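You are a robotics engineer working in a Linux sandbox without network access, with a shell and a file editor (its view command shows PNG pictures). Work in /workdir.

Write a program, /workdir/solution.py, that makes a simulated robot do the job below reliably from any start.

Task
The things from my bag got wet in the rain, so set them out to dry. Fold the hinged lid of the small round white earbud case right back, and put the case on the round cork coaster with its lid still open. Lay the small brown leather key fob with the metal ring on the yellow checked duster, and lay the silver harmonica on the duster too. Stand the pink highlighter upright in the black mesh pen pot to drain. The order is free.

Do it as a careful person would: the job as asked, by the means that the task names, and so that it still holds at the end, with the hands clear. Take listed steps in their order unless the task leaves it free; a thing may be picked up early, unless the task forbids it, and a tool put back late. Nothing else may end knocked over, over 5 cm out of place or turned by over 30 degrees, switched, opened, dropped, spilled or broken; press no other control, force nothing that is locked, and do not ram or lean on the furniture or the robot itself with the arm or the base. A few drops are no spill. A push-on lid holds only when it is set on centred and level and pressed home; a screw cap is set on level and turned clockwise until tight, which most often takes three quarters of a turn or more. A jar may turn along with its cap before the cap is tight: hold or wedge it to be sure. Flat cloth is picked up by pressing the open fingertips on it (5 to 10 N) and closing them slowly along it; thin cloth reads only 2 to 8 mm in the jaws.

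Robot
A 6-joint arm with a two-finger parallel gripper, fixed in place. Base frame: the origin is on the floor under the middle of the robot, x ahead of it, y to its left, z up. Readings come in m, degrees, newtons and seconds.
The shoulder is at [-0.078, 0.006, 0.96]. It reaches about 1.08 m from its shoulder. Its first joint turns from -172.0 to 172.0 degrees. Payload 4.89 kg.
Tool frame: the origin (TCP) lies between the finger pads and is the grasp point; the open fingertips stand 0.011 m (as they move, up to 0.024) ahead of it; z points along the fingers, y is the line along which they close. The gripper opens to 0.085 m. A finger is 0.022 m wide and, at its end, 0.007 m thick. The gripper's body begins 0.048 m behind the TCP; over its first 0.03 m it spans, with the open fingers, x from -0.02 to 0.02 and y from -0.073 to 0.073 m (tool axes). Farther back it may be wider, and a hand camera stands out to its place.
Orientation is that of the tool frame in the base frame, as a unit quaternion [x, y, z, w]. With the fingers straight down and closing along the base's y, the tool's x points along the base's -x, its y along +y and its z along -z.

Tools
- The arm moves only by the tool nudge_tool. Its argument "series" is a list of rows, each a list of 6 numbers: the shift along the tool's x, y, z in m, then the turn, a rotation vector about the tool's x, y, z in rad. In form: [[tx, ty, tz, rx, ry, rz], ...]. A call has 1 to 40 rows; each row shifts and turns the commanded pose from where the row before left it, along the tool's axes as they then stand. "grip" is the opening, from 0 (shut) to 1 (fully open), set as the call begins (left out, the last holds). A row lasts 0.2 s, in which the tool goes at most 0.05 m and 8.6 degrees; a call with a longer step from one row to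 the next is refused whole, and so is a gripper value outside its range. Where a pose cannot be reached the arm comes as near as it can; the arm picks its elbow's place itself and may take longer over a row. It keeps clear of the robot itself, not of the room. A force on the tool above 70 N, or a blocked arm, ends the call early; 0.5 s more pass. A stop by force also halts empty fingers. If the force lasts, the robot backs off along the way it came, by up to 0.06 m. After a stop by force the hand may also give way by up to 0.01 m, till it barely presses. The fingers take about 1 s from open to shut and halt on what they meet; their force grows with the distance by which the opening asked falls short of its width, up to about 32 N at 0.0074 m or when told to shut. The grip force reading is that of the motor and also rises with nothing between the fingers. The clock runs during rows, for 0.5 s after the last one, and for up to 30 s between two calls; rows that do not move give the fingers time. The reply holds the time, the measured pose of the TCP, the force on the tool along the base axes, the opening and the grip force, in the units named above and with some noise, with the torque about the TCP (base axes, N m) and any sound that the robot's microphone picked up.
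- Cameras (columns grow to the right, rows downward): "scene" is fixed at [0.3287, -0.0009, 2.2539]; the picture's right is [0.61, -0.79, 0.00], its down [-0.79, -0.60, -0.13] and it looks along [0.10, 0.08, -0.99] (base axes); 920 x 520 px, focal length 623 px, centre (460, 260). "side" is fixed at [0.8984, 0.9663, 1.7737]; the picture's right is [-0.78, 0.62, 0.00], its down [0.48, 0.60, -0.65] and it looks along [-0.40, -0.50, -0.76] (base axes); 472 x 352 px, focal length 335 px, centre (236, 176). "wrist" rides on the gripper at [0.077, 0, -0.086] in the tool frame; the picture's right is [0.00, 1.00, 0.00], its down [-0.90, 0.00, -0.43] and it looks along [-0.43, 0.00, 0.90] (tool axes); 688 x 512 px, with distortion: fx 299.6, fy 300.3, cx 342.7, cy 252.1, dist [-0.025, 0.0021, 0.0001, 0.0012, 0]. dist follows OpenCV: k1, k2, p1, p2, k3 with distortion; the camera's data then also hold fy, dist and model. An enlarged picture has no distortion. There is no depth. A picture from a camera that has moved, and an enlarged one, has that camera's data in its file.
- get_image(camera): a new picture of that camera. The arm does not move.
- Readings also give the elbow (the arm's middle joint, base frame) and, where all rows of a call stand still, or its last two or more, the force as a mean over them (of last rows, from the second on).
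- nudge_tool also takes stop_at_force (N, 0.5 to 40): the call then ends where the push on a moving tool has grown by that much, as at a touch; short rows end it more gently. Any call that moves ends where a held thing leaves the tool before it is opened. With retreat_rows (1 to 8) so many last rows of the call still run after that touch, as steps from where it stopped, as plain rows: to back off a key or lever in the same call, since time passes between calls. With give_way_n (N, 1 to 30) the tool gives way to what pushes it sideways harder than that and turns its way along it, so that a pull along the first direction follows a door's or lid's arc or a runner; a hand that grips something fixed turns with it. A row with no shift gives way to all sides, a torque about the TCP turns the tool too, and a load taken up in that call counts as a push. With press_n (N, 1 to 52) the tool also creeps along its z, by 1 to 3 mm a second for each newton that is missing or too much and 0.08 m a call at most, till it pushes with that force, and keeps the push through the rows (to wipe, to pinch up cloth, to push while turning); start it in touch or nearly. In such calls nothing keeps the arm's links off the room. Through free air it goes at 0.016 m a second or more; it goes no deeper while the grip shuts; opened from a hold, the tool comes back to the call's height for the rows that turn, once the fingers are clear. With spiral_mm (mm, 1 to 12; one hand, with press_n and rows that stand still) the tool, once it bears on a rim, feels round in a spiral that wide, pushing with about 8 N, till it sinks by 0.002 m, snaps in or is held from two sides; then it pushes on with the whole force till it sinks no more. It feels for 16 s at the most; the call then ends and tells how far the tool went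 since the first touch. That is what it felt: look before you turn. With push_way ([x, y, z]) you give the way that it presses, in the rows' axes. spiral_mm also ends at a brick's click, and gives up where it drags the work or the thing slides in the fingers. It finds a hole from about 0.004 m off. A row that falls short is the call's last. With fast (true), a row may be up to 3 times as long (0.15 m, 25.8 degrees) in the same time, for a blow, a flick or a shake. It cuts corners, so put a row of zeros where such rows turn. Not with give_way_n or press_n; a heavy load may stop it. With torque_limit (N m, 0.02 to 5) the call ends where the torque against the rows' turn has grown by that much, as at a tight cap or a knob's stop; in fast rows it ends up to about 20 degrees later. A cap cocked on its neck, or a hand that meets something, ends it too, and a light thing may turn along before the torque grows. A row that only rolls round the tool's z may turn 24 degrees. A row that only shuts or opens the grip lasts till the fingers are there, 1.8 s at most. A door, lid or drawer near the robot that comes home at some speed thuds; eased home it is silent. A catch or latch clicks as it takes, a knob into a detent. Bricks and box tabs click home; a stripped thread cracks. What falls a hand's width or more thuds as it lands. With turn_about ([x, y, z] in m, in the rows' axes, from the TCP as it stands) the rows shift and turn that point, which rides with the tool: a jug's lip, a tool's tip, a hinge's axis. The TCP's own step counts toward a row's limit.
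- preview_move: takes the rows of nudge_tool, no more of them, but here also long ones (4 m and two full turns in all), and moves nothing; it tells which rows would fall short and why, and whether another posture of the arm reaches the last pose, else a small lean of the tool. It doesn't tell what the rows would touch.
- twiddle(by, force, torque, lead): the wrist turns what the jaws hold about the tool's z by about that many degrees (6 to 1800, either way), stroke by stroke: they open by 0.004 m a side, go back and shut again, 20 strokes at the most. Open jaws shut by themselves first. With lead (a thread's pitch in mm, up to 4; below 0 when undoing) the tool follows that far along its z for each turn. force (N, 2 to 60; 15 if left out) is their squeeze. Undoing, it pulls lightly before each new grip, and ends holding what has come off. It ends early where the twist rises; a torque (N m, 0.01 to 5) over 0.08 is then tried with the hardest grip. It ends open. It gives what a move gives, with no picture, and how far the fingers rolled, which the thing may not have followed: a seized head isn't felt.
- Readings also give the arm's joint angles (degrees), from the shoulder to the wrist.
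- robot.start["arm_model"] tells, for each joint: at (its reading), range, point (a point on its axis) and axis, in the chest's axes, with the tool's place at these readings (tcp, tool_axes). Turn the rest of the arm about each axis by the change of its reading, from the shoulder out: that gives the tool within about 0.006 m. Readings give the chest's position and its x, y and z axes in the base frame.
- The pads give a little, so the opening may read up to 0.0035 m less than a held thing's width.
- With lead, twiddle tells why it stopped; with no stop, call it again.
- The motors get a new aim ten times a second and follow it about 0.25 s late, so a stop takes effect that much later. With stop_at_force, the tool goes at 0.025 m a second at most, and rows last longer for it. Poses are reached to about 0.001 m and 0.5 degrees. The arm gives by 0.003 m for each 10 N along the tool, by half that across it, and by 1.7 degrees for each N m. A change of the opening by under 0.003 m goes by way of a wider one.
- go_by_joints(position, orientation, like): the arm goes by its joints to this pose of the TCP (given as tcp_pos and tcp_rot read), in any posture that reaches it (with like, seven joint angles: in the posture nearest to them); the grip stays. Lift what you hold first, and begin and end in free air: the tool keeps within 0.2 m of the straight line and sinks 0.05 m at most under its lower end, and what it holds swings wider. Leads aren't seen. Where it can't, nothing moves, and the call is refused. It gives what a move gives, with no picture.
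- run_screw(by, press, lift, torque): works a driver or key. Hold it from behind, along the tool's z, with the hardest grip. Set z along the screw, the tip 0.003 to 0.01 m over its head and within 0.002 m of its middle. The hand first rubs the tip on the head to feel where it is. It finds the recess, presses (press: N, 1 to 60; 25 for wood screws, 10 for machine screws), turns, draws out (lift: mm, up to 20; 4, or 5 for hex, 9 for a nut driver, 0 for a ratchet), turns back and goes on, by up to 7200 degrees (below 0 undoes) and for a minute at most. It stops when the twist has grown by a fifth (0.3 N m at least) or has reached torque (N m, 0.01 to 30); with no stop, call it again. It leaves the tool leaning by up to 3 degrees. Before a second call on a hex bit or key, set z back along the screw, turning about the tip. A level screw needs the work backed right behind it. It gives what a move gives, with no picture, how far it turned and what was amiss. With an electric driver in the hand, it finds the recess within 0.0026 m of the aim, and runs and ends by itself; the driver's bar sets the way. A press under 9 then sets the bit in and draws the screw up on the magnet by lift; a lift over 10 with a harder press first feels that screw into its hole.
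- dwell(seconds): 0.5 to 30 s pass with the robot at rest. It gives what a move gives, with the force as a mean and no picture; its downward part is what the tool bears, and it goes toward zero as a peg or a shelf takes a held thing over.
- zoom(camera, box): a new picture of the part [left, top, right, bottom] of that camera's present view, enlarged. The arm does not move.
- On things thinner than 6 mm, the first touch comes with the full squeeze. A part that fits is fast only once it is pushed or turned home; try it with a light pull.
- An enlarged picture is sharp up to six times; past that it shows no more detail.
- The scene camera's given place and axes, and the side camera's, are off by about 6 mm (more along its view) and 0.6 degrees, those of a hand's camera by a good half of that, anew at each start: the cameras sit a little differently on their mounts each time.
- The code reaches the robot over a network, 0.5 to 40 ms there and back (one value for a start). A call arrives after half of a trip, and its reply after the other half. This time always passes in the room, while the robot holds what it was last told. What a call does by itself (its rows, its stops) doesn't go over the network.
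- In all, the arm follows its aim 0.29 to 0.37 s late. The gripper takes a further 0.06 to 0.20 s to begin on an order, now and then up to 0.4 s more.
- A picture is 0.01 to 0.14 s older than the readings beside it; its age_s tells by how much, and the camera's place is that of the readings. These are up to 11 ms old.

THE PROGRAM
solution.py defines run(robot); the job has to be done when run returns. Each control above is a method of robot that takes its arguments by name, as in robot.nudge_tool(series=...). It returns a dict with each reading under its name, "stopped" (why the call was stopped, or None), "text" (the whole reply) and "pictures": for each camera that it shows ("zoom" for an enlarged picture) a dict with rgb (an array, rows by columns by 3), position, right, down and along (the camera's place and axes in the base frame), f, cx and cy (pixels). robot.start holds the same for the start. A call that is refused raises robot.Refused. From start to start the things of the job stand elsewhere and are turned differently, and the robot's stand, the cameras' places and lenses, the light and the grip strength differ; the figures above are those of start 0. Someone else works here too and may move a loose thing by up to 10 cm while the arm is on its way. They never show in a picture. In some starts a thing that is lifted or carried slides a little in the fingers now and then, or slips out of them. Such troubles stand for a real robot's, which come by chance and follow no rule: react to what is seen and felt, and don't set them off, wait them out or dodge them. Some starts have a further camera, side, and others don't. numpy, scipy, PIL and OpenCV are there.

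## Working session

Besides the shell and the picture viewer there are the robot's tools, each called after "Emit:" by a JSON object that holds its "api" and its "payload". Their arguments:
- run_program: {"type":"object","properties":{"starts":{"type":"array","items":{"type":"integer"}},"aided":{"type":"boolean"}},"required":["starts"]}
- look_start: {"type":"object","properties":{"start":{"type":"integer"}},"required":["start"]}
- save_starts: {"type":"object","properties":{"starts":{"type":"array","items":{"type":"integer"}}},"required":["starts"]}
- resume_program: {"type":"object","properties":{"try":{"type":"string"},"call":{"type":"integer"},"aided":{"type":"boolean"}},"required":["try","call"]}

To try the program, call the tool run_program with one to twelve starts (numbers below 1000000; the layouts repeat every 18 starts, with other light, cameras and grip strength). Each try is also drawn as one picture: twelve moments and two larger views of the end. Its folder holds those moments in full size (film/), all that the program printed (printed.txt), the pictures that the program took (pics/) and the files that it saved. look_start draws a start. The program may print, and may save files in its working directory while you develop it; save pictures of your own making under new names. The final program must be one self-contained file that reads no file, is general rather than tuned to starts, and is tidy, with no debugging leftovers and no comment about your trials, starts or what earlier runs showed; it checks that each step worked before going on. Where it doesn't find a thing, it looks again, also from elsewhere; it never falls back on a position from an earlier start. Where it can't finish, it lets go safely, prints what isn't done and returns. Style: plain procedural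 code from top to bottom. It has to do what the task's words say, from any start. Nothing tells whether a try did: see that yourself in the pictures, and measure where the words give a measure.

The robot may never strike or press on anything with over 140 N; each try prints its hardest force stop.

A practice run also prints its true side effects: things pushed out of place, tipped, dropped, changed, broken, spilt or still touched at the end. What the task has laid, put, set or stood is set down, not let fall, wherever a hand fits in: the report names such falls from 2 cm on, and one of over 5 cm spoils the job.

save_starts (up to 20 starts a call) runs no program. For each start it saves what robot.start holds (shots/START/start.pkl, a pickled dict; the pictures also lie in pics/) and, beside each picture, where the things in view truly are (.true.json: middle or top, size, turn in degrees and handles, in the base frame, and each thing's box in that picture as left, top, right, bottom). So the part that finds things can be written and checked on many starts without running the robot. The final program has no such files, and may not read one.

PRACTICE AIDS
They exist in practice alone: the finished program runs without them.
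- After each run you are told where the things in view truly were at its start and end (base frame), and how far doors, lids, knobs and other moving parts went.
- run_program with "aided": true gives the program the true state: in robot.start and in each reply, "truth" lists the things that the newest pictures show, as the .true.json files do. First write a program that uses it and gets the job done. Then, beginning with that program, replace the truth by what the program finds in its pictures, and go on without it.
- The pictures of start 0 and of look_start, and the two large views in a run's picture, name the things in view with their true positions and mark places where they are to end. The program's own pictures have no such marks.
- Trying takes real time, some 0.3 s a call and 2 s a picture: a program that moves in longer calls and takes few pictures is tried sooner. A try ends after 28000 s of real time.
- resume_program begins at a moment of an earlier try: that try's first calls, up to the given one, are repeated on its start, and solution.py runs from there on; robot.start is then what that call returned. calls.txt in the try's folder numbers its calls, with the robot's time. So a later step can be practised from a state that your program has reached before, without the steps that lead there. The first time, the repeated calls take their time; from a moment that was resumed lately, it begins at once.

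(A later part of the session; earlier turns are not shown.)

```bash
                 for x, y in ((-0.025, -0.05), (0.05, 0), (-0.025, 0.05))]
        if all(joints_for(pose) is not None for pose in poses):
            return poses
    raise RuntimeError("the hand camera cannot be brought over the place")


def scan(robot, name, spot, slant=0):
    """Look at a spot from three sides: whole pictures, enlarged ones and the surface points."""
    half = 0.055 if name in (CASE, FOB) else 0.085
    frame = shift(spot + Z * LOOKS[name].top / 2) @ turn(Z, heading(spot - world.base))
    seen = SimpleNamespace(wide=[], close=[])
    for pose in viewpoints(spot, slant):
        travel(robot, pose)
        if world.width < FULL_OPENING - 0.005 and not world.held:
            set_opening(robot, FULL_OPENING, 1)
        seen.wide.append(hand_view(robot))
        if name != DUSTER:
            seen.close.append(hand_view(robot, moved(frame, corners(half, half, 0))))
    seen.points = surface_points(seen.wide + seen.wide[:2])
    return seen


def ground_level(points, body):
    """The height of what a body stands on, from the low surface points round it."""
    around = footprint(body, 0.024) & ~footprint(body, 0.008)
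    levels = points[around[cells(points)] & (np.abs(points[:, 2] - world.desk - 0.003) < 0.008), 2]
    return np.median(levels) if len(levels) > 30 else world.desk


def colour_share(name, views, fit):
    """How well the views have a thing's colour within its outline."""
    shares = []
    for view in views:
        inside = np.zeros_like(view.clear)
        body = leather() / 1000 if name == FOB else body_points(name, fit.lid)
        cv2.fillConvexPoly(inside, cv2.convexHull(np.int32(pixels(view, moved(fit.pose, body)))), 1)
        shares.append(likeness(name, view.rgb[(inside & view.clear) > 0], world.wood))
    return np.concatenate(shares + [np.zeros(1)]).mean()


def believable(name, views, fit):
    log("fit", name, fit.pose[:3, 3], heading(fit.pose[:3, 0]), "lean", lean(fit.pose[:3, 2]), "lid", fit.lid, "score", fit.score, "colour", colour_share(name, views, fit), error(name, fit))  #DEV
    sketch(name, views, fit)  #DEV
    return fit.score > (0.58 if name in (CASE, FOB) else 0.48) and colour_share(name, views, fit) > 0.3


def fit_duster(views, spot):
    """The duster's middle and outline, if the views show it whole near a spot."""
    step = 0.002
    grid = level_grid(spot, 280, step)
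    yellow, seen = 0, 1e-3
    for view in views:
        rgb, shown = sample(view, grid)
        yellow, seen = yellow + likeness(DUSTER, rgb, world.wood) * shown, seen + shown
    patches, _ = ndimage.label(cv2.GaussianBlur(yellow / seen, (0, 0), 2) > 0.45)
    sizes = np.bincount(patches.ravel(), minlength=2)[1:]
    cloth = ndimage.binary_fill_holes(patches == sizes.argmax() + 1)
    log("duster", cloth.sum() * step ** 2, grid[cloth].mean(0))  #DEV
    if cloth.sum() * step ** 2 < 0.025 or np.linalg.norm(grid[cloth].mean(0) - spot) > 0.04:
        return None
    return SimpleNamespace(pose=shift(grid[cloth].mean(0)), lid=0,
                           outline=grid[cloth & ~ndimage.binary_erosion(cloth)])


def fit_thing(name, seen, spot):
    """A thing's pose in a scan of a spot, or None if it is not there."""
    if name == DUSTER:
        return fit_duster(seen.wide, spot)
    fits = []
    for pose, lid, doubt in rough_fits(name, seen.close, spot, resting_poses(name), 0.04):
        level = ground_level(seen.points, moved(pose, body_points(name, lid)))
        sight = seen.close[1].eye - pose[:3, 3]
        fit = refined(name, seen.close, shift(sight * (level - spot[2]) / sight[2]) @ pose, lid, ON_DESK)
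        fits.append((fit.score - doubt, fit))
    fit = max(fits, key=lambda entry: entry[0])[1]
    return fit if believable(name, seen.close, fit) else None


def further_views(robot, nearby):
    """Ever wider sets of pictures in which to search for a thing."""
    if nearby:
        yield nearby
    yield world.overview
    yield survey(robot)
    yield sweep(robot, np.linspace(20, -25, 6), 0.55, 0.55, 20)
    yield [as_view(robot.get_image(camera="scene")["pictures"]["scene"], fixed=True)]
    yield sweep(robot, np.linspace(80, 116, 5), 0.55, 0.55, 20)


def look_for(robot, name, spot):
    """Scan a spot for a thing and note it down if it is there."""
    seen = scan(robot, name, spot)
    seen.fit = fit_thing(name, seen, spot)
    if seen.fit:
        world.things[name] = seen.fit
        world.last_place[name] = np.r_[seen.fit.pose[:2, 3], world.desk + 0.002]
    add_to_map(seen.points)
    clear_known_things()
    return seen


def locate(robot, name):
    """Find and measure a thing: where it was last, else near there, else anywhere."""
    tried, nearby = [], []
    if name in world.last_place:
        seen = look_for(robot, name, world.last_place[name])
        if seen.fit:
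            return
        nearby = seen.wide
        world.things.pop(name, None)
    for views in further_views(robot, nearby):
        for spot in likely_spots(name, views):
            if sum(np.linalg.norm(spot - other) < 0.02 for other in tried) < 2:
                tried.append(spot)
                if look_for(robot, name, spot).fit:
                    return
    raise LookupError(f"the {name} was not found")


def still_there(robot, name):
    """Check from where the hand now is that a thing has not been moved, and correct its place."""
    thing = world.things[name]
    if name == DUSTER:
        rgb, shown = sample(hand_view(robot), level_grid(thing.pose[:3, 3], 35, 0.005))
        log("duster there", shown.mean(), (likeness(DUSTER, rgb[shown], world.wood) > 0.3).mean())  #DEV
        return shown.any() and (likeness(DUSTER, rgb[shown], world.wood) > 0.3).mean() > 0.7
    margin = corners(0.015, 0.015, 0)[:, None]
    views = [hand_view(robot, np.vstack(thing_points(name) + margin))]
    fit = refined(name, views, thing.pose, thing.lid, ON_DESK)
    if not believable(name, views, fit) or gap(fit.pose, thing.pose)[0] > 0.006:
        return False
    world.things[name] = fit
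    return True


E
cat > p7_jobs.py <<'E'
# ---------------------------------------------------------------- choosing grasps and set-downs

HOVER = 0.07
GOALS = {HARMONICA: DUSTER, FOB: DUSTER, PEN: POT, CASE: COASTER}
WIDTHS = {HARMONICA: 0.027, FOB: 0.046, PEN: 0.017, CASE: 0.038}
SLACK = 0.016


def load_points(held):
    """Points of a held thing, close enough together for checking its clearance."""
    points = body_points(held.name, held.lid)
    points = points[::len(points) // 60 + 1]
    return np.vstack([points * (share, 1, 1) for share in (1, 0.7, 0.4, 0.1)])


def pinch(point, depth, width, yaw, pitch, roll=0):
    """The tool pose whose pads meet a thing at a point and end `depth` lower than it."""
    pose = turn(Z, yaw) @ POINTING_DOWN @ turn(X, roll) @ turn(Y, pitch)
    pad = moved(pose, np.array([(x, 0, fingertip(width) - back) for x in np.linspace(-0.011, 0.011, 23)
                                for back in np.linspace(0, 0.03, 31)]))
    level = pad[:, 2].min() + depth
    contact = pad[np.abs(pad[:, 2] - level) < 0.001].mean(0)
    return shift(point - np.r_[contact[:2], level]) @ pose


def grasps(name):
    """The ways to grip a thing where it lies: (cost, tool pose)."""
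    thing = world.things[name]
    centre, length = thing.pose[:3, 3], thing.pose[:3, 0]
    yaw, width = heading(length), WIDTHS[name]
    if name == HARMONICA:
        return [(40 * abs(along) + abs(pitch) / 40 + abs(roll) / 6,
                 pinch(centre + along * length, 0.0065, width, yaw + flip, pitch, roll))
                for along in (0, -0.012, 0.012, -0.024, 0.024) for flip in (0, 180)
                for pitch in (0, -15, 15, 30, 45) for roll in (0, -8, 8)]
    if name == FOB:
        return [(abs(skew) / 15 + abs(pitch) / 30 + abs(roll) / 2,
                 pinch(centre, 0.003, width, yaw + flip + skew, pitch, roll))
                for skew in (0, -12, 12, -24, 24, -34, 34) for flip in (90, 270)
                for pitch in (0, -12, 12, -24, 24, -33, 33, -40, 42, 50) for roll in (0, -3, 3)]
    if name == PEN:
        # Gripped near one end with the fingers slanting toward the other, it can be swung upright.
        return [(abs(slant - 45) / 20 + 0.4 * (end < 0) + 0.5 * (side < 0) + 30 * abs(along - 0.034),
                 pinch(centre + end * along * length, 0.0075, width, heading(-end * side * length), side * slant))
                for end in (1, -1) for along in (0.034, 0.045)
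                for side, slant in ((1, 45), (1, 55), (1, 35), (1, 25), (-1, 30))]
    return [(abs(pitch) / 30 + abs(roll) / 5,
             pinch(centre + 0.021 * Z, 0.013, width, yaw + flip, pitch, roll))
            for flip in (0, 180) for pitch in (0, -12, 12, -24, 24, 36) for roll in (0, -5, 5, -10, 10, -15, 15)]


def pose_cost(room, pose, opening):
    """What speaks against a pose of the hand: little room or little reach; infinite if it is barred."""
    points = moved(pose, hand_points(opening))
    free = clearance(room, points)
    behind_pads = hand_points(opening)[:, 2] < -0.02
    if free < 0.002 or points[behind_pads, 2].min() < world.desk + 0.01:
        return np.inf
    joints = joints_for(pose)
    if joints is None or arm_clearance(room, joints) < 0.012:
        return np.inf
    if joints_for(shift(HOVER * Z) @ pose, 0.3, joints) is None:
        return np.inf
    return 0.02 / free + abs(joints[6]) / 400 + 8 / joints[3]


def ranked(room, options, opening):
    """The possible ones among (cost, tool pose), the best first."""
    rated = [(cost + pose_cost(room, pose, opening), pose) for cost, pose in options]
    return sorted([entry for entry in rated if np.isfinite(entry[0])], key=lambda entry: entry[0])


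def lid_swings(case, lid):
    """The ways to fold the lid back, gripping it by its sides: (cost, tool poses)."""
    side = moved(case @ turn(-Y, lid, HINGE), Z * HINGE[2])
    rim = moved(case, HINGE)[2]
    lowest = max(rim + 0.002, side[2] - 0.0055)
    grip_point = np.r_[side[:2], lowest + 0.0055]
    sweep_angle = LID_OPEN + 4 - lid
    swings = []
    for flip, bias in itertools.product((1, -1), (0, -8, 8, -16, 16, -24, 24)):
        first = pinch(grip_point, 0.0055, WIDTHS[CASE], heading(flip * case[:3, 0]),
                      12 + bias - flip * sweep_angle / 2)
        swings.append((abs(bias) / 30, [case @ turn(-Y, angle, HINGE) @ np.linalg.inv(case) @ first
                                        for angle in np.linspace(0, sweep_angle, 21)]))
    return swings


def best_swing(room, case, lid):
    """The cost and the number of the best way to fold the lid back."""
    costs = [cost + max(pose_cost(room, pose, WIDTHS[CASE] + SLACK) for pose in poses[::10])
             for cost, poses in lid_swings(case, lid)]
    return min(costs), int(np.argmin(costs))


def set_downs(room, held):
    """The ways to set a held thing down at its goal: (cost, tool pose)."""
    goal = world.things[GOALS[held.name]].pose[:3, 3]
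    options = []
    for yaw in range(0, 360, 15):
        frame = shift(goal) @ turn(Z, yaw)
        if held.name == PEN:
            lower_end = np.sign(held.pose[2, 0])
            across = (np.linalg.inv(held.pose) @ turn(Z, 90))[:3, 0]
            upright = turn(Y, 90 * lower_end) @ turn(X, -np.degrees(np.arctan2(across[2], across[1])))
            options.append((0, frame @ shift(0.066 * Z) @ upright))
        elif held.name == CASE:
            pose = frame @ shift(LOOKS[COASTER].top * Z)
            options.append((min(20, best_swing(room, pose, min(held.lid, 80))[0]), pose))
        else:
            others = [thing_points(name) for name in (FOB, HARMONICA) if name in world.things and name != held.name]
            for flip in (0, 180):
                pose = frame @ shift(0.04 * Y) @ turn(Z, flip) @ held.rest
                points = moved(pose, load_points(held))
                apart = min([cKDTree(other).query(points)[0].min() for other in others] + [0.05])
                inside = cKDTree(thing_points(DUSTER)).query(points)[0].min()
                options.append((0.1 / (apart + 0.001) + 0.05 / min(inside + 0.001, 0.05), pose))
    return [(cost, pose @ np.linalg.inv(held.pose)) for cost, pose in options]


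def as_held(name, tool):
    """A thing as it will sit in the hand: the pads centre it and turn it square to themselves."""
    thing = world.things[name]
    pose = np.linalg.inv(tool) @ thing.pose
    contact = moved(pose, 0.021 * Z * (name == CASE))
    if name != FOB:
        axis = np.cross(pose[:3, 1] * np.sign(pose[1, 1]), Y)
        pose = turn(unit(axis), np.degrees(np.arcsin(np.linalg.norm(axis))), contact) @ pose
    lying = turn(Z, -heading(thing.pose[:3, 0])) @ placed_at(thing.pose, np.zeros(3))
    rest = shift(-Z * moved(lying, body_points(name, thing.lid))[:, 2].min()) @ lying
    return SimpleNamespace(name=name, lid=thing.lid, pose=shift(-contact[1] * Y) @ pose, rest=rest, origin=tool)


def choose_grasp(name):
    """The best grasp of a thing from which it can also be set down at its goal."""
    room = surroundings(name)
    goal_room = surroundings(name, GOALS[name])
    for cost, tool in ranked(room, grasps(name), WIDTHS[name] + SLACK)[:12]:
        if ranked(goal_room, set_downs(goal_room, as_held(name, tool)), WIDTHS[name] + SLACK):
            log("grasp", name, cost, tool[:3, 3], "z", tool[:3, 2], "x", tool[:3, 0], "y", tool[:3, 1], joints_for(tool), clearance(room, moved(tool, hand_points(WIDTHS[name] + SLACK))))  #DEV
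            return tool
    raise RuntimeError(f"there is no room to grip the {name}")


# ---------------------------------------------------------------- handling

def holding(name):
    return 0.65 * WIDTHS[name] < world.width < WIDTHS[name] + 0.007


def rise(robot, height=HOVER):
    return follow(robot, [shift(height * Z) @ world.aim], step=0.012, pause=1)


def pick_up(robot, name):
    opening = WIDTHS[name] + SLACK
    tool = choose_grasp(name)
    grasp = np.linalg.inv(world.things[name].pose) @ tool
    travel(robot, shift(HOVER * Z) @ tool, grip=opening / FULL_OPENING)
    if not still_there(robot, name):
        raise RuntimeError(f"the {name} is no longer where it was seen")
    tool = world.things[name].pose @ grasp
    if name in (FOB, PEN):
        # Thin things are gripped right down at the desk, so feel for it.
        swing = (fingertip(WIDTHS[name]) - fingertip(opening)) * -tool[2, 2]
        touched = lower_to(robot, shift(-(swing + 0.006) * Z) @ tool, 3)
        short = world.aim[2, 3] + swing - tool[2, 3]
        log("touch", touched, short, world.tcp[2, 3] - world.aim[2, 3])  #DEV
        if short > 0.003:
            raise RuntimeError(f"the fingers met something beside the {name}")
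        rise(robot, swing + 0.001 if touched else swing + 0.003)
    elif lower_to(robot, tool) and world.aim[2, 3] - tool[2, 3] > 0.003:
        raise RuntimeError(f"the fingers met something beside the {name}")
    set_opening(robot, WIDTHS[name] + 0.005, 1)
    set_opening(robot, 0, 3)
    log("width", world.width)  #DEV
    if not holding(name):
        raise RuntimeError(f"the fingers did not close on the {name}")
    world.held = as_held(name, world.tcp)
    del world.things[name]
    inhand(robot, "gripped")  #DEV
    if not rise(robot, 0.02) or not holding(name):
        raise RuntimeError(f"the {name} did not come up with the hand")
    inhand(robot, "lifted")  #DEV


def put_down(robot, tool):
    """Lower the held thing until it stands, with the tool about at this pose, and let it go."""
    name = world.held.name
    touched = lower_to(robot, shift(-0.012 * Z) @ tool, 3)
    short = world.aim[2, 3] - tool[2, 3]
    log("down", touched, short, world.width)  #DEV
    if not holding(name):
        raise RuntimeError(f"the {name} slipped out")
    if not touched or short > 0.025:
        raise RuntimeError(f"the {name} did not come to rest where it should")
    inhand(robot, "down")  #DEV
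    let_go(robot)


def let_go(robot):
    """Open the fingers gently and draw the hand out upward."""
    held, world.held = world.held, None
    width = world.width
    if held:
        pose = world.tcp @ held.pose
        world.things[held.name] = SimpleNamespace(pose=pose, lid=held.lid)
        world.last_place[held.name] = np.r_[pose[:2, 3], world.desk + 0.002]
    set_opening(robot, width + 0.005)
    set_opening(robot, width + SLACK)
    rise(robot)


def carry_to_goal(robot):
    name = world.held.name
    goal = GOALS[name]
    room = surroundings(goal)
    options = ranked(room, set_downs(room, world.held), WIDTHS[name] + SLACK)
    if not options:
        raise RuntimeError(f"there is no room for the hand at the {goal}")
    tool = min(options, key=lambda entry: entry[0] + abs(joints_for(entry[1])[6] - world.joints[6]) / 200)[1]
    log("place", name, options[0][0], tool[:3, 3], "z", tool[:3, 2], "x", tool[:3, 0], joints_for(tool))  #DEV
    before = world.things[goal].pose[:3, 3]
    travel(robot, shift((LOOKS[goal].top + 0.022) * Z) @ tool)
    inhand(robot, "arrived")  #DEV
    if not holding(name):
        raise RuntimeError(f"the {name} slipped out")
    if not still_there(robot, goal):
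        raise RuntimeError(f"the {goal} is no longer where it was seen")
    tool = shift(world.things[goal].pose[:3, 3] - before) @ tool
    put_down(robot, tool)


def fold_lid_back(robot):
    """Grip the lid by its sides and swing it round its hinge to the stop."""
    case = world.things[CASE]
    cost, number = best_swing(surroundings(CASE, COASTER), case.pose, case.lid)
    if not np.isfinite(cost):
        raise RuntimeError("there is no room to fold the lid back")
    first = lid_swings(case.pose, case.lid)[number][1][0]
    log("swing", cost, number)  #DEV
    travel(robot, shift(0.045 * Z) @ first, grip=(WIDTHS[CASE] + SLACK) / FULL_OPENING)
    if not still_there(robot, CASE):
        raise RuntimeError("the earbud case is no longer where it was seen")
    case = world.things[CASE]
    poses = lid_swings(case.pose, case.lid)[number][1]
    if lower_to(robot, poses[0]):
        raise RuntimeError("the fingers met something beside the lid")
    set_opening(robot, WIDTHS[CASE] + 0.004, 1)
    set_opening(robot, WIDTHS[CASE] - 0.005, 3)
    log("lid width", world.width)  #DEV
    if world.width < WIDTHS[CASE] - 0.004:
        raise RuntimeError("the fingers did not close on the lid")
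    follow(robot, poses[1:], pause=1, stop_at_force=15)
    let_go(robot)


def recover(robot):
    """After a step has failed: set down what is held, free the fingers and draw back."""
    set_opening(robot, 0 if world.held else world.width + 0.004)
    if world.held and holding(world.held.name):
        rise(robot, 0.01)
        travel(robot, shift(0.025 * Z) @ world.held.origin)
        put_down(robot, world.held.origin)
        return
    if world.held:
        world.last_place[world.held.name] = np.r_[(world.tcp @ world.held.pose)[:2, 3], world.desk + 0.002]
        world.held = None
    rise(robot)


# ---------------------------------------------------------------- checking

def pen_stands_in_pot(robot):
    """Whether the highlighter passes through the pot's mouth, seen aslant from three sides."""
    pot = world.things[POT].pose[:3, 3]
    mouth = pot + Z * LOOKS[POT].top
    grid = level_grid(mouth, 140, 0.001)
    pink = np.all([likeness(PEN, sample(view, grid)[0], world.wood) > 0.3
                   for view in scan(robot, POT, pot, slant=18).close], axis=0)
    off_centre = np.linalg.norm(grid - mouth, axis=2)
    log("pink", (pink & (off_centre < 0.04)).sum(), (pink & (off_centre > 0.055)).sum())  #DEV
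    if (pink & (off_centre < 0.04)).sum() < 40 or pink.sum() > 1000:
        return False
    crossing = grid[pink & (off_centre < 0.04)].mean(0)
    world.things[PEN] = SimpleNamespace(pose=shift(crossing - 0.03 * Z) @ turn(Y, 90), lid=0)
    return True


def is_in_place(robot, name):
    """Look at a thing and at its goal, and tell whether it is there."""
    goal = GOALS[name]
    locate(robot, goal)
    middle = world.things[goal].pose[:3, 3]
    if name == PEN:
        if PEN in world.handled and pen_stands_in_pot(robot):
            return True
        locate(robot, PEN)
        return False
    locate(robot, name)
    pose = world.things[name].pose
    if name == CASE:
        return np.linalg.norm((pose[:3, 3] - middle)[:2]) < 0.028 and lean(pose[:3, 2]) < 10
    outline = cv2.convexHull(np.float32(thing_points(DUSTER)[:, :2]))
    return all(cv2.pointPolygonTest(outline, (float(x), float(y)), True) > 0.008 for x, y, _ in thing_points(name))


def set_out(robot, name):
    """Work on one thing until it is seen to be right; tell whether it was right from the first."""
    for attempt in range(7):
        try:
            placed = is_in_place(robot, name)
            if placed and (name != CASE or world.things[CASE].lid > LID_OPEN - 5):
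                world.undone.pop(name, None)
                return attempt == 0
            world.undone[name] = "its lid is not folded right back" if placed else f"it is not at the {GOALS[name]}"
            world.handled.add(name)
            if placed:
                fold_lid_back(robot)
            else:
                pick_up(robot, name)
                carry_to_goal(robot)
        except (RuntimeError, robot.Refused) as trouble:
            print(f"{name}: {trouble}")
            log("TROUBLE", name, trouble)  #DEV
            world.undone[name] = str(trouble)
            recover(robot)
        except LookupError as trouble:
            world.undone[name] = str(trouble)
            break
    return False


# ---------------------------------------------------------------- the job

def begin(robot):
    start = robot.start
    take_readings(start)
    world.aim, world.steady = world.tcp, 15
    world.arm, world.chest = start["arm_model"], np.array(start["chest position"])
    world.base = world.chest + world.arm["point"][0]
    world.camera, world.camera_tcp = as_view(start["pictures"]["wrist"]), world.tcp
    world.mount = np.zeros(6)
    world.desk = 0.75  # A usual desk, until it is measured.
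    world.heights = np.zeros((CELLS, CELLS), np.float32)
    world.solid = np.zeros((CELLS, CELLS), bool)
    world.overview, world.things, world.last_place = [], {}, {}
    world.held, world.handled = None, set()
    world.undone = {name: "not begun" for name in GOALS}


def run(robot):
    begin(robot)
    survey(robot)
    for name in (CASE, FOB, PEN, POT, COASTER):
        locate(robot, name)
    for _ in range(3):
        if all([set_out(robot, name) for name in GOALS]):
            break
    for name, reason in world.undone.items():
        print(f"Not done: {name}: {reason}")
E
cat > p9_dev.py <<'E'


import pickle, time, os
_L = open("log.txt", "w"); _T = {}; _K = []; _S = []; _t = [0, 0]; _first = {}
def _f(a):
    if isinstance(a, np.ndarray): return str(np.round(a.astype(float), 4 if abs(a).max() < 3 else 1).tolist()).replace(" ", "")
    if isinstance(a, (float, np.floating)): return "%.4g" % a
    return str(a)
def log(*a): print("#%d %.0fs" % tuple(_t), *map(_f, a), file=_L, flush=True)
def _true(n):
    t = _T[n]; P = shift(t['centre']) @ turn(Z, t['yaw'])
    return P @ {CASE: shift([0, 0, -.0135]) @ turn(Z, -90), FOB: shift([0, .013, 0]), COASTER: shift([0, 0, -.003]), POT: shift([0, 0, -.049])}.get(n, np.eye(4))
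def error(n, fit):
    if n not in _T: return ""
    P = _true(n)
    return "ERR " + _f(np.round((fit.pose - P)[:3, 3] * 1000, 1)) + " %.1f tilt %s" % (wrapped(heading(fit.pose[:3, 0]) - heading(P[:3, 0])) * (n not in (POT, COASTER)), _T[n]['tilt']) + (" lid %s" % _T.get(CASE + " lid", {}).get("now") if n == CASE else "")
def keep(view):
    d = dict(vars(view)); d['rgb'] = cv2.imencode('.jpg', view.rgb, [1, 97, cv2.IMWRITE_JPEG_SAMPLING_FACTOR, cv2.IMWRITE_JPEG_SAMPLING_FACTOR_444])[1]; d['clear'] = cv2.imencode('.png', view.clear)[1]
    d.update(call=_t[0], tcp=world.tcp, width=world.width, truth=dict(_T), held=world.held and dict(vars(world.held)), things={k: dict(vars(v)) for k, v in world.things.items()}); _K.append(d)
def sketch(n, views, f, size=240):
    v = views[0]; uv = pixels(v, visible_edges(n, f.pose, f.lid, v.eye)[0])
    c = (uv.min(0) + uv.max(0)) / 2; k = size / (1.3 * np.ptp(uv, axis=0).max())
    im = v.rgb.copy(); im[..., 2][v.clear == 0] |= 96
    im = cv2.warpAffine(im, np.array([[k, 0, size / 2 - k * c[0]], [0, k, size / 2 - k * c[1]]]), (size, size))
    for p in (uv - c) * k + size / 2: cv2.circle(im, tuple(np.int32(p * 8)), 5, (0, 255, 0), -1, cv2.LINE_AA, 3)
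    cv2.putText(im, "#%d %.2f" % (_t[0], f.score), (3, 14), 0, .5, (0, 255, 255), 1); _S.append(im)
def inhand(robot, tag):
    h = world.held; world.held = None
    v = hand_view(robot, np.vstack(moved(world.tcp @ h.pose, load_points(h)) + corners(.012, .012, .012)[:, None])); world.held = h; _K[-1]['held'] = dict(vars(h)); _K[-1]['tag'] = tag
    f = SimpleNamespace(pose=world.tcp @ h.pose, lid=h.lid, score=0)
    log("inhand", tag, world.width, error(h.name, f))
    if tag == "arrived": sketch(h.name, [v], f)
class _Proxy:
    def __init__(s, r): s.r = r; s.start = r.start; s.Refused = r.Refused; s.note(r.start)
    def note(s, r):
        _t[1] = r.get("t", _t[1])
        for t in r.get("truth") or []:
            n = t["name"]
            if n in _T and n != "aa battery" and "lid" not in n and np.linalg.norm(np.subtract(t["centre"], _T[n]["centre"])) > .006 and not (getattr(world, "held", None) and world.held.name == n) and (n in getattr(world, "things", {}) or n not in getattr(world, "handled", ())):
                log("MOVED", n, _T[n]["centre"], _T[n].get("yaw"), t["centre"], t.get("yaw"), t.get("tilt"), "last seen", _T[n]["call"], "tcp", world.tcp[:3, 3])
            _T[n] = dict(t, call=_t[0])
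        for l in r["text"].split("\n"):
            if "sound" in l or "hear" in l or "thud" in l: log("SOUND", l)
        return r
    def __getattr__(s, k):
        def call(**kw):
            _t[0] += 1
            if _t[0] > 2500: raise SystemError("too many calls")
            return s.note(getattr(s.r, k)(**kw))
        return call
_run = run
def run(robot):
    try: _run(_Proxy(robot))
    finally:
        log("cpu", time.process_time(), "undone", world.undone, {n: (_T[n]["centre"], _T[n]["tilt"]) for n in GOALS if n in _T})
        pickle.dump(dict(views=_K, world={k: v for k, v in vars(world).items() if k not in ("overview",)}), open("data.pkl", "wb"))
        _S.extend([np.zeros((240, 240, 3), np.uint8)] * (-len(_S) % 8))
        if _S: cv2.imwrite("fits.jpg", np.vstack([np.hstack(_S[i:i + 8]) for i in range(0, len(_S), 8)])[..., ::-1])
        h = obstacles(); c = cv2.applyColorMap(np.uint8(np.sqrt(np.clip(h / .25, 0, 1)) * 255), cv2.COLORMAP_TURBO); c[~world.solid & (h == 0)] = 128
        cv2.imwrite("map.png", cv2.resize(c[310:620, 290:600][::-1], None, fx=2, fy=2, interpolation=cv2.INTER_NEAREST))
E
python3 - <<'E'
s=open('p0_head.py').read().replace("import itertools","import functools\nimport itertools"); open('p0_head.py','w').write(s)
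s=open('p2_pics.py').read().replace("def as_view(picture):","def as_view(picture, fixed=False):").replace("np.uint8), lens=lens,","np.uint8), lens=lens, fixed=fixed,").replace('picture.get("dist", np.zeros(5))','picture.get("dist", np.zeros(5))'); open('p2_pics.py','w').write(s)
s=open('p3_fit.py').read()
s=s.replace('''def resting_poses(name):
    """The ways in which a thing may rest on the level z = 0, each with its lid's angle."""''','''ON_DESK = (1, 1, 0, 0, 0, 1, 1)


@functools.cache
def resting_poses(name):
    """The ways in which a thing may rest on the level z = 0: (pose, lid's angle, doubt)."""''')
s=s.replace("@ rest, lid) for yaw","@ rest, lid, 0.06 * (roll > 0)) for yaw").replace("for rest, lid in ways:","for rest, lid, doubt in ways:").replace("@ pose, lid))\n    best","@ pose, lid, doubt))\n    best").replace("for _, pose, lid in sorted","for _, pose, lid, doubt in sorted").replace("its_lid in best","its_lid, _ in best").replace("best.append((pose, lid))","best.append((pose, lid, doubt))")
open('p3_fit.py','w').write(s)
E
cat > build.sh <<'E'
#!/bin/bash
# build.sh [final]
cd /workdir/dev
if [ "$1" = final ]; then cat p[0-8]_*.py | grep -v '#DEV$' > ../solution.py; else cat p[0-9]_*.py > ../solution.py; fi
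python3 -m py_compile ../solution.py; rm -rf ../__pycache__; wc -l ../solution.py
E
chmod +x build.sh; ./build.sh; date
```

```text
1391 ../solution.py
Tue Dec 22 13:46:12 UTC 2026
```

Emit:
{"api": "run_program", "payload": {"starts": [34], "aided": true}}

```text
start 34: the program ran to its end; ended at 1434 s after 1146 calls; force stops 0; side effects: none; picture: runs/006_start34/film.png
truly, at the start (base frame, m): earbud case lid middle [0.192, 0.719, 0.796], turned to 29.7 degrees (shut 0.0, open 105.0); earbud case middle [0.196, 0.714, 0.767], turned 40.0 degrees; coaster middle [0.525, 0.448, 0.753], turned 0.0 degrees; key fob middle [0.42, 0.72, 0.756], turned -4.0 degrees; duster middle [0.499, 0.225, 0.751], its own corners [[0.388, 0.105, 0.751], [0.603, 0.11, 0.753], [0.601, 0.329, 0.753], [0.386, 0.325, 0.752]], 100% lying open; harmonica middle [0.426, 0.579, 0.76], turned -13.0 degrees; highlighter middle [0.428, 0.532, 0.758], turned -180.0 degrees; pen pot middle [0.737, 0.484, 0.799], turned -176.0 degrees; computer fader middle [0.678, 0.3, 0.802], slid to 0.0 (shut 0.0, open 0.06); keyboard fader middle [0.678, 0.344, 0.802], slid to 0.0 (shut 0.0, open 0.06); main fader middle [0.678, 0.238, 0.802], slid to 0.0 (shut 0.0, open 0.06); microphone fader middle [0.678, 0.388, 0.802], slid to 0.0 (shut 0.0, open 0.06)
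truly, at the end (base frame, m): earbud case lid middle [0.192, 0.719, 0.796], turned to 29.6 degrees (shut 0.0, open 105.0); earbud case middle [0.196, 0.714, 0.767], turned 40.0 degrees; coaster middle [0.525, 0.448, 0.753], turned 0.0 degrees; key fob middle [0.474, 0.179, 0.754], turned -30.0 degrees; duster middle [0.499, 0.225, 0.751], its own corners [[0.388, 0.105, 0.751], [0.604, 0.11, 0.753], [0.601, 0.329, 0.753], [0.386, 0.325, 0.752]], 100% lying open; harmonica middle [0.5, 0.263, 0.761], turned 0.0 degrees; highlighter middle [0.74, 0.484, 0.815], turned -5.0 degrees; pen pot middle [0.737, 0.484, 0.799], turned -176.0 degrees; remote back button middle [0.237, 0.843, 0.77], slid to -0.0 (shut 0.0, open 0.001); C6 piano key middle [0.118, 0.859, 0.805], turned to -0.0 degrees (shut 0.0, open 3.0); B5 piano key middle [0.098, 0.85, 0.805], turned to -0.0 degrees (shut 0.0, open 3.0); remote menu button middle [0.247, 0.85, 0.77], slid to -0.0 (shut 0.0, open 0.001); remote left button middle [0.227, 0.857, 0.77], slid to -0.0 (shut 0.0, open 0.001); remote info button middle [0.257, 0.858, 0.77], slid to -0.0 (shut 0.0, open 0.001); remote ok button middle [0.237, 0.865, 0.77], slid to -0.0 (shut 0.0, open 0.001); A5 piano key middle [0.072, 0.85, 0.805], turned to -0.0 degrees (shut 0.0, open 3.0)
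truly, parts that move: earbud case lid turns from 0 (shut) to 105 (open) degrees: 29.7 at the start, 29.6 to 29.7 on the way, 29.6 at the end; computer fader slides from 0 (shut) to 60 (open) mm: 0 at the start, 0 to 0 on the way, 0 at the end; keyboard fader slides from 0 (shut) to 60 (open) mm: 0 at the start, 0 to 0 on the way, 0 at the end; main fader slides from 0 (shut) to 60 (open) mm: 0 at the start, 0 to 0 on the way, 0 at the end; microphone fader slides from 0 (shut) to 60 (open) mm: 0 at the start, 0 to 0 on the way, 0 at the end; right arrow key slides from 0 (shut) to 4 (open) mm: -0 at the start, -0 to -0 on the way, -0 at the end; PgDn key slides from 0 (shut) to 4 (open) mm: -0 at the start, -0 to -0 on the way, -0 at the end; E5 piano key turns from 0 (shut) to 3 (open) degrees: -0 at the start, -0 to -0 on the way, -0 at the end
key fob: the fingers did not close on the key fob
earbud case: the earbud case is no longer where it was seen
earbud case: the earbud case is no longer where it was seen
earbud case: the earbud case is no longer where it was seen
earbud case: the earbud case is no longer where it was seen
earbud case: the earbud case is no longer where it was seen
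earbud case: the earbud case is no longer where it was seen
earbud case: the earbud case is no longer where it was seen
earbud case: the earbud case is no longer where it was seen
earbud case: the earbud case is no longer where it was seen
earbud case: the earbud case is no longer where it was seen
earbud case: the earbud case is no longer where it was seen
earbud case: the earbud case is no longer where it was seen
earbud case: the earbud case is no longer where it was seen
earbud case: the earbud case is no longer where it was seen
earbud case: the earbud case is no longer where it was seen
earbud case: the earbud case is no longer where it was seen
earbud case: the earbud case is no longer where it was seen
earbud case: the earbud case is no longer where it was seen
earbud case: the earbud case is no longer where it was seen
earbud case: the earbud case is no longer where it was seen
earbud case: the earbud case is no longer where it was seen
Not done: earbud case: the earbud case is no longer where it was seen
```

```bash
cd /workdir; cut -c1-230 runs/006*/log.txt | grep -v "short stopped" | head -120
```

```text
#66 54s mount [-5.0,3.1,-3.6,-1.0,-1.1,-2.1] 10351 0.2721
#66 54s desk 0.758 [0.1,0.2,5.4]
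#66 54s spot earbud case [0.1952,0.7129,0.8] 0.3254
#66 54s spot earbud case [0.9392,0.1161,0.8] 0.1781
#66 54s spot earbud case [0.0992,0.9625,0.8] 0.1545
#78 79s fit earbud case [0.1976,0.7119,0.7584] -50.39 lean 0 lid 30.71 score 0.8034 colour 0.3934 ERR [1.6,-2.1,4.9] -0.4 tilt 0 lid 29.7
#78 79s spot key fob [0.4192,0.7305,0.765] 0.2594
#78 79s spot key fob [0.2656,0.8233,0.765] 0.1584
#78 79s spot key fob [0.9392,0.1257,0.765] 0.1225
#90 95s fit key fob [0.4222,0.7292,0.7618] -4.203 lean 0 lid 0 score 0.6597 colour 0.7447 ERR [1.3,-3.8,5.8] -0.2 tilt 1
#90 95s spot highlighter [0.4288,0.5305,0.768] 0.2309
#90 95s spot highlighter [0.376,0.5305,0.768] 0.09332
#102 108s fit highlighter [0.429,0.5291,0.7664] -179.9 lean 0 lid 0 score 0.7066 colour 0.6539 ERR [1.0,-2.9,8.4] 0.1 tilt 0
#102 108s spot pen pot [0.7024,0.7849,0.856] 0.26
#102 108s spot pen pot [0.7344,0.4809,0.856] 0.2058
#102 108s spot pen pot [0.8432,0.7881,0.856] 0.1445
#114 121s fit pen pot [0.7039,0.7848,0.7555] 8.559 lean 0 lid 0 score 0.6324 colour 0.2873 ERR [-33.1,300.8,5.5] -0.0 tilt 0
#126 130s fit pen pot [0.7356,0.4809,0.7575] 3.547 lean 0 lid 0 score 0.7365 colour 0.6797 ERR [-1.4,-3.1,7.5] 0.0 tilt 0
#126 130s spot coaster [0.5248,0.4473,0.766] 0.3796
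#126 130s spot coaster [0.3792,0.7977,0.766] 0.05323
#126 130s spot coaster [0.1984,0.8009,0.766] 0.04777
#138 146s fit coaster [0.5254,0.4451,0.758] -1.263 lean 0 lid 0 score 0.7013 colour 0.796 ERR [0.4,-2.9,8.0] -0.0 tilt 0
#138 146s spot duster [0.4992,0.2297,0.762] 0.8771
#138 146s spot duster [0.4,0.1305,0.762] 0.3368
#138 146s spot duster [0.5984,0.1305,0.762] 0.3116
#147 159s duster 0.04636 [0.4996,0.2228,0.76]
#147 159s spot harmonica [0.4496,0.8425,0.772] 0.3627
#147 159s spot harmonica [0.4256,0.5785,0.772] 0.3428
#147 159s spot harmonica [0.0896,0.7737,0.772] 0.3144
#159 178s fit harmonica [0.4503,0.8324,0.7694] 101.4 lean 0 lid 0 score 0.299 colour 0.9057 ERR [24.3,253.4,9.4] 114.4 tilt 0
#171 188s fit harmonica [0.4271,0.5774,0.7687] 166.9 lean 0 lid 0 score 0.6794 colour 0.6925 ERR [1.1,-1.6,8.7] 179.9 tilt 0
#171 188s grasp harmonica 2.502 [0.4154,0.5801,0.7862] z [0.0,0.0,-1.0] x [-0.974,0.2265,0.0] y [0.2265,0.974,0.0] [47.2,39.8,0.0,91.5,131.3,90.0,60.2] 0.01121
#174 197s fit harmonica [0.4251,0.578,0.7687] 166.4 lean 0 lid 0 score 0.6984 colour 0.7403 ERR [-0.9,-1.0,8.7] 179.4 tilt 0
#177 204s width 0.028
#178 204s inhand gripped 0.028 ERR [-0.8,0.3,8.7] 179.4 tilt 0
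#180 206s inhand lifted 0.028 ERR [-1.1,-0.2,8.1] 179.4 tilt 0
#180 206s place harmonica 3.717 [0.4861,0.2628,0.788] z [0.0,0.0,-1.0] x [-1.0,-0.0,0.0] [16.1,22.2,0.0,123.4,145.7,90.0,16.1]
#183 211s inhand arrived 0.028 ERR [-0.7,-0.6,8.0] 179.9 tilt 0
#184 211s duster there 0.5722 0.9586
#185 214s down True -0.0007326 0.028
#186 214s inhand down 0.028 ERR [-0.7,0.2,8.6] 179.9 tilt 0
#199 227s duster 0.04634 [0.4997,0.2228,0.76]
#211 236s fit harmonica [0.5002,0.2611,0.7679] 0.2795 lean 0 lid 0 score 0.766 colour 0.7111 ERR [0.2,-1.9,6.9] 0.3 tilt 0
#220 244s duster 0.04637 [0.4997,0.2228,0.76]
#232 258s fit key fob [0.4221,0.7293,0.7609] -3.751 lean 0 lid 0 score 0.6701 colour 0.7483 ERR [1.2,-3.6,4.9] 0.2 tilt 1
#232 258s grasp key fob 0.8791 [0.4221,0.7293,0.7797] z [-0.0,0.0,-1.0] x [-0.0654,-0.9979,0.0] y [-0.9979,0.0654,0.0] [54.1,56.1,0.0,60.6,116.6,90.0,-32.1] 0.03
#235 267s fit key fob [0.4224,0.7311,0.7609] -2.04 lean 0 lid 0 score 0.6717 colour 0.7771 ERR [1.5,-1.9,4.9] 2.0 tilt 1
#236 271s MOVED key fob [0.42, 0.72, 0.756] -4 [0.488, 0.729, 0.756] 17 2 last seen 235 tcp [0.4202,0.7278,0.8508]
#236 271s touch False -0.005736 0.0006165
#239 276s width 0
#239 276s TROUBLE key fob the fingers did not close on the key fob
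#251 291s duster 0.04635 [0.4996,0.2229,0.76]
#263 304s fit key fob [0.4509,0.7217,0.7614] 121.1 lean 0 lid 0 score 0.2757 colour 0.6578 ERR [-33.3,-19.7,5.4] 104.1 tilt 1
#263 304s spot key fob [0.4872,0.7369,0.765] 0.2161
#263 304s spot key fob [0.2664,0.8217,0.765] 0.1815
#263 304s spot key fob [0.4328,0.8697,0.765] 0.1614
#275 315s fit key fob [0.4855,0.7375,0.7609] 16.58 lean 0 lid 0 score 0.6515 colour 0.7465 ERR [1.3,-4.0,4.9] -0.4 tilt 1
#275 315s grasp key fob 0.9683 [0.4855,0.7375,0.7797] z [-0.0,-0.0,-1.0] x [0.2854,-0.9584,0.0] y [-0.9584,-0.2854,0.0] [51.0,61.7,0.0,49.2,110.9,90.0,-55.6] 0.03
#278 326s fit key fob [0.4869,0.7398,0.7609] 16.96 lean 0 lid 0 score 0.6522 colour 0.7968 ERR [2.7,-1.7,4.9] -0.0 tilt 1
#279 331s touch False -0.005776 0.0005222
#282 335s width 0.0461
#283 335s inhand gripped 0.0461 ERR [0.8,-2.6,4.9] -0.0 tilt 1
#285 336s inhand lifted 0.0461 ERR [0.5,-1.9,4.2] -0.0 tilt 1
#285 336s place key fob 3.939 [0.4792,0.1876,0.7791] z [0.0022,-0.0018,-1.0] x [-0.4995,-0.8663,0.0004] [7.2,19.6,0.0,130.3,150.1,90.1,-52.8]
#289 347s inhand arrived 0.0461 ERR [-1.7,-1.8,5.2] 0.2 tilt 1
#290 347s duster there 0.5453 0.7754
#291 349s down True -0.00383 0.0461
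#292 349s inhand down 0.0461 ERR [-1.3,-2.0,5.6] 0.2 tilt 1
#305 364s duster 0.04635 [0.4997,0.2229,0.76]
#317 373s fit key fob [0.4806,0.1879,0.7609] -30.33 lean 0 lid 0 score 0.6809 colour 0.6009 ERR [0.1,-2.3,6.9] -0.3 tilt 1
#329 384s fit pen pot [0.7356,0.4811,0.7561] 2.404 lean 0 lid 0 score 0.736 colour 0.683 ERR [-1.4,-2.9,6.1] 0.0 tilt 0
#341 397s fit highlighter [0.4291,0.5291,0.7664] -179.9 lean 0 lid 0 score 0.7063 colour 0.6462 ERR [1.1,-2.9,8.4] 0.1 tilt 0
#341 397s grasp highlighter 1.469 [0.4725,0.5292,0.7839] z [-0.7071,-0.0015,-0.7071] x [-0.7071,-0.0015,0.7071] y [-0.0021,1.0,0.0] [32.4,55.8,0.0,61.4,77.0,67.8,24.1] 0.02275
#344 406s fit highlighter [0.4332,0.5299,0.7664] -179.9 lean 0 lid 0 score 0.7255 colour 0.5449 ERR [5.2,-2.1,8.4] 0.1 tilt 0
#345 411s touch False -0.006131 -0.000305
#348 415s width 0.0157
#349 415s inhand gripped 0.0157 ERR [5.2,-0.7,7.4] 0.2 tilt 0
#351 416s inhand lifted 0.0157 ERR [5.3,-0.1,8.1] 0.2 tilt 0
#351 416s place highlighter 0.7611 [0.722,0.4811,0.8643] z [0.7081,-0.0,-0.7061] x [-0.7061,-0.0,-0.7081] [33.2,48.0,0.0,86.2,174.2,112.8,24.8]
#354 422s inhand arrived 0.0157 ERR [-8.0,-0.7,5.5] -7.4 tilt 90
#355 422s fit pen pot [0.7302,0.4817,0.7561] 0.04059 lean 0 lid 0 score 0.7164 colour 0.4719 ERR [-6.8,-2.3,6.1] 0.0 tilt 0
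#356 430s down True -0.00182 0.0157
#357 430s inhand down 0.0157 ERR [-7.7,-0.1,5.4] -29.7 tilt 90
#373 444s fit pen pot [0.7354,0.4808,0.7568] 4.602 lean 0 lid 0 score 0.6999 colour 0.5675 ERR [-1.6,-3.2,6.8] -0.0 tilt 0
#385 454s pink 230 0
#397 464s fit coaster [0.5253,0.4453,0.758] -1.464 lean 0 lid 0 score 0.6941 colour 0.7988 ERR [0.3,-2.7,8.0] -0.0 tilt 0
#409 477s fit earbud case [0.1976,0.7119,0.7584] -50.58 lean 0 lid 30.57 score 0.8051 colour 0.3783 ERR [1.6,-2.1,4.9] -0.6 tilt 0 lid 29.6
#409 477s grasp earbud case 0.9166 [0.1976,0.7119,0.7893] z [-0.0,-0.0,-1.0] x [0.635,-0.7725,0.0] y [-0.7725,-0.635,0.0] [68.4,44.3,0.0,82.2,126.4,90.0,-61.0] 0.03
#412 494s fit earbud case [0.1976,0.7137,0.7584] -49.57 lean 0 lid 30.44 score 0.778 colour 0.1882 ERR [1.6,-0.3,4.9] 0.4 tilt 0 lid 29.6
#412 494s TROUBLE earbud case the earbud case is no longer where it was seen
#427 508s fit coaster [0.5253,0.4453,0.758] -1.398 lean 0 lid 0 score 0.6906 colour 0.7957 ERR [0.3,-2.7,8.0] -0.0 tilt 0
#439 522s fit earbud case [0.1976,0.7118,0.7588] -50.37 lean 0 lid 30.66 score 0.793 colour 0.367 ERR [1.6,-2.2,5.3] -0.4 tilt 0 lid 29.6
#439 522s grasp earbud case 0.9171 [0.1976,0.7118,0.7897] z [-0.0,-0.0,-1.0] x [0.6378,-0.7702,0.0] y [-0.7702,-0.6378,0.0] [68.4,44.3,0.0,82.2,126.4,90.0,-61.2] 0.03
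#442 539s fit earbud case [0.1977,0.7137,0.7588] -49.65 lean 0 lid 30.29 score 0.7882 colour 0.1911 ERR [1.7,-0.3,5.3] 0.3 tilt 0 lid 29.6
#442 539s TROUBLE earbud case the earbud case is no longer where it was seen
#457 554s fit coaster [0.5252,0.4451,0.758] -1.252 lean 0 lid 0 score 0.6964 colour 0.7976 ERR [0.2,-2.9,8.0] -0.0 tilt 0
#469 567s fit earbud case [0.1975,0.7118,0.7588] -50.39 lean 0 lid 30.6 score 0.7955 colour 0.3607 ERR [1.5,-2.2,5.3] -0.4 tilt 0 lid 29.6
#469 567s grasp earbud case 0.917 [0.1975,0.7118,0.7897] z [-0.0,-0.0,-1.0] x [0.6375,-0.7704,0.0] y [-0.7704,-0.6375,0.0] [68.4,44.3,0.0,82.2,126.4,90.0,-61.2] 0.03
#472 583s fit earbud case [0.1977,0.7135,0.7588] -49.74 lean 0 lid 30.33 score 0.7739 colour 0.2019 ERR [1.7,-0.5,5.3] 0.3 tilt 0 lid 29.6
#472 583s TROUBLE earbud case the earbud case is no longer where it was seen
#487 598s fit coaster [0.5254,0.4454,0.7571] -1.256 lean 0 lid 0 score 0.6915 colour 0.797 ERR [0.4,-2.6,7.1] -0.0 tilt 0
#499 612s fit earbud case [0.1975,0.7117,0.7593] -50.51 lean 0 lid 30.55 score 0.7968 colour 0.3543 ERR [1.5,-2.3,5.8] -0.5 tilt 0 lid 29.6
#499 612s grasp earbud case 0.9167 [0.1975,0.7117,0.7902] z [-0.0,-0.0,-1.0] x [0.6359,-0.7718,0.0] y [-0.7718,-0.6359,0.0] [68.4,44.2,0.0,82.2,126.4,90.0,-61.1] 0.03
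#502 628s fit earbud case [0.1979,0.7135,0.7593] -49.67 lean 0 lid 30.18 score 0.772 colour 0.1937 ERR [1.9,-0.5,5.8] 0.3 tilt 0 lid 29.6
#502 628s TROUBLE earbud case the earbud case is no longer where it was seen
#517 642s fit coaster [0.5253,0.445,0.758] -1.184 lean 0 lid 0 score 0.6896 colour 0.7991 ERR [0.3,-3.0,8.0] -0.0 tilt 0
#529 656s fit earbud case [0.1977,0.7118,0.7589] -50.43 lean 0 lid 30.7 score 0.797 colour 0.3851 ERR [1.7,-2.2,5.4] -0.4 tilt 0 lid 29.6
#529 656s grasp earbud case 0.917 [0.1977,0.7118,0.7897] z [-0.0,-0.0,-1.0] x [0.637,-0.7709,0.0] y [-0.7709,-0.637,0.0] [68.4,44.2,0.0,82.2,126.4,90.0,-61.2] 0.03
#532 673s fit earbud case [0.1977,0.7136,0.7589] -49.94 lean 0 lid 30.27 score 0.784 colour 0.1882 ERR [1.7,-0.4,5.4] 0.1 tilt 0 lid 29.6
#532 673s TROUBLE earbud case the earbud case is no longer where it was seen
#547 687s fit coaster [0.5254,0.4451,0.758] -1.23 lean 0 lid 0 score 0.7018 colour 0.7996 ERR [0.4,-2.9,8.0] -0.0 tilt 0
#559 701s fit earbud case [0.1976,0.7116,0.7584] -50.38 lean 0 lid 30.66 score 0.8016 colour 0.3829 ERR [1.6,-2.4,4.9] -0.4 tilt 0 lid 29.6
#559 701s grasp earbud case 0.917 [0.1976,0.7116,0.7893] z [-0.0,-0.0,-1.0] x [0.6376,-0.7703,0.0] y [-0.7703,-0.6376,0.0] [68.4,44.3,0.0,82.2,126.5,90.0,-61.2] 0.03
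#562 718s fit earbud case [0.1978,0.7137,0.7584] -49.86 lean 0 lid 30.39 score 0.78 colour 0.1828 ERR [1.8,-0.3,4.9] 0.1 tilt 0 lid 29.6
#562 718s TROUBLE earbud case the earbud case is no longer where it was seen
#577 732s fit coaster [0.5253,0.445,0.758] -1.763 lean 0 lid 0 score 0.7026 colour 0.7985 ERR [0.3,-3.0,8.0] -0.0 tilt 0
#589 746s fit earbud case [0.1976,0.7118,0.7584] -50.38 lean 0 lid 30.6 score 0.8012 colour 0.3651 ERR [1.6,-2.2,4.9] -0.4 tilt 0 lid 29.6
#589 746s grasp earbud case 0.9171 [0.1976,0.7118,0.7893] z [-0.0,-0.0,-1.0] x [0.6377,-0.7703,0.0] y [-0.7703,-0.6377,0.0] [68.4,44.3,0.0,82.2,126.5,90.0,-61.2] 0.03
#592 757s fit earbud case [0.1975,0.7137,0.7584] -49.82 lean 0 lid 30.48 score 0.7889 colour 0.2035 ERR [1.5,-0.3,4.9] 0.2 tilt 0 lid 29.6
#592 757s TROUBLE earbud case the earbud case is no longer where it was seen
```

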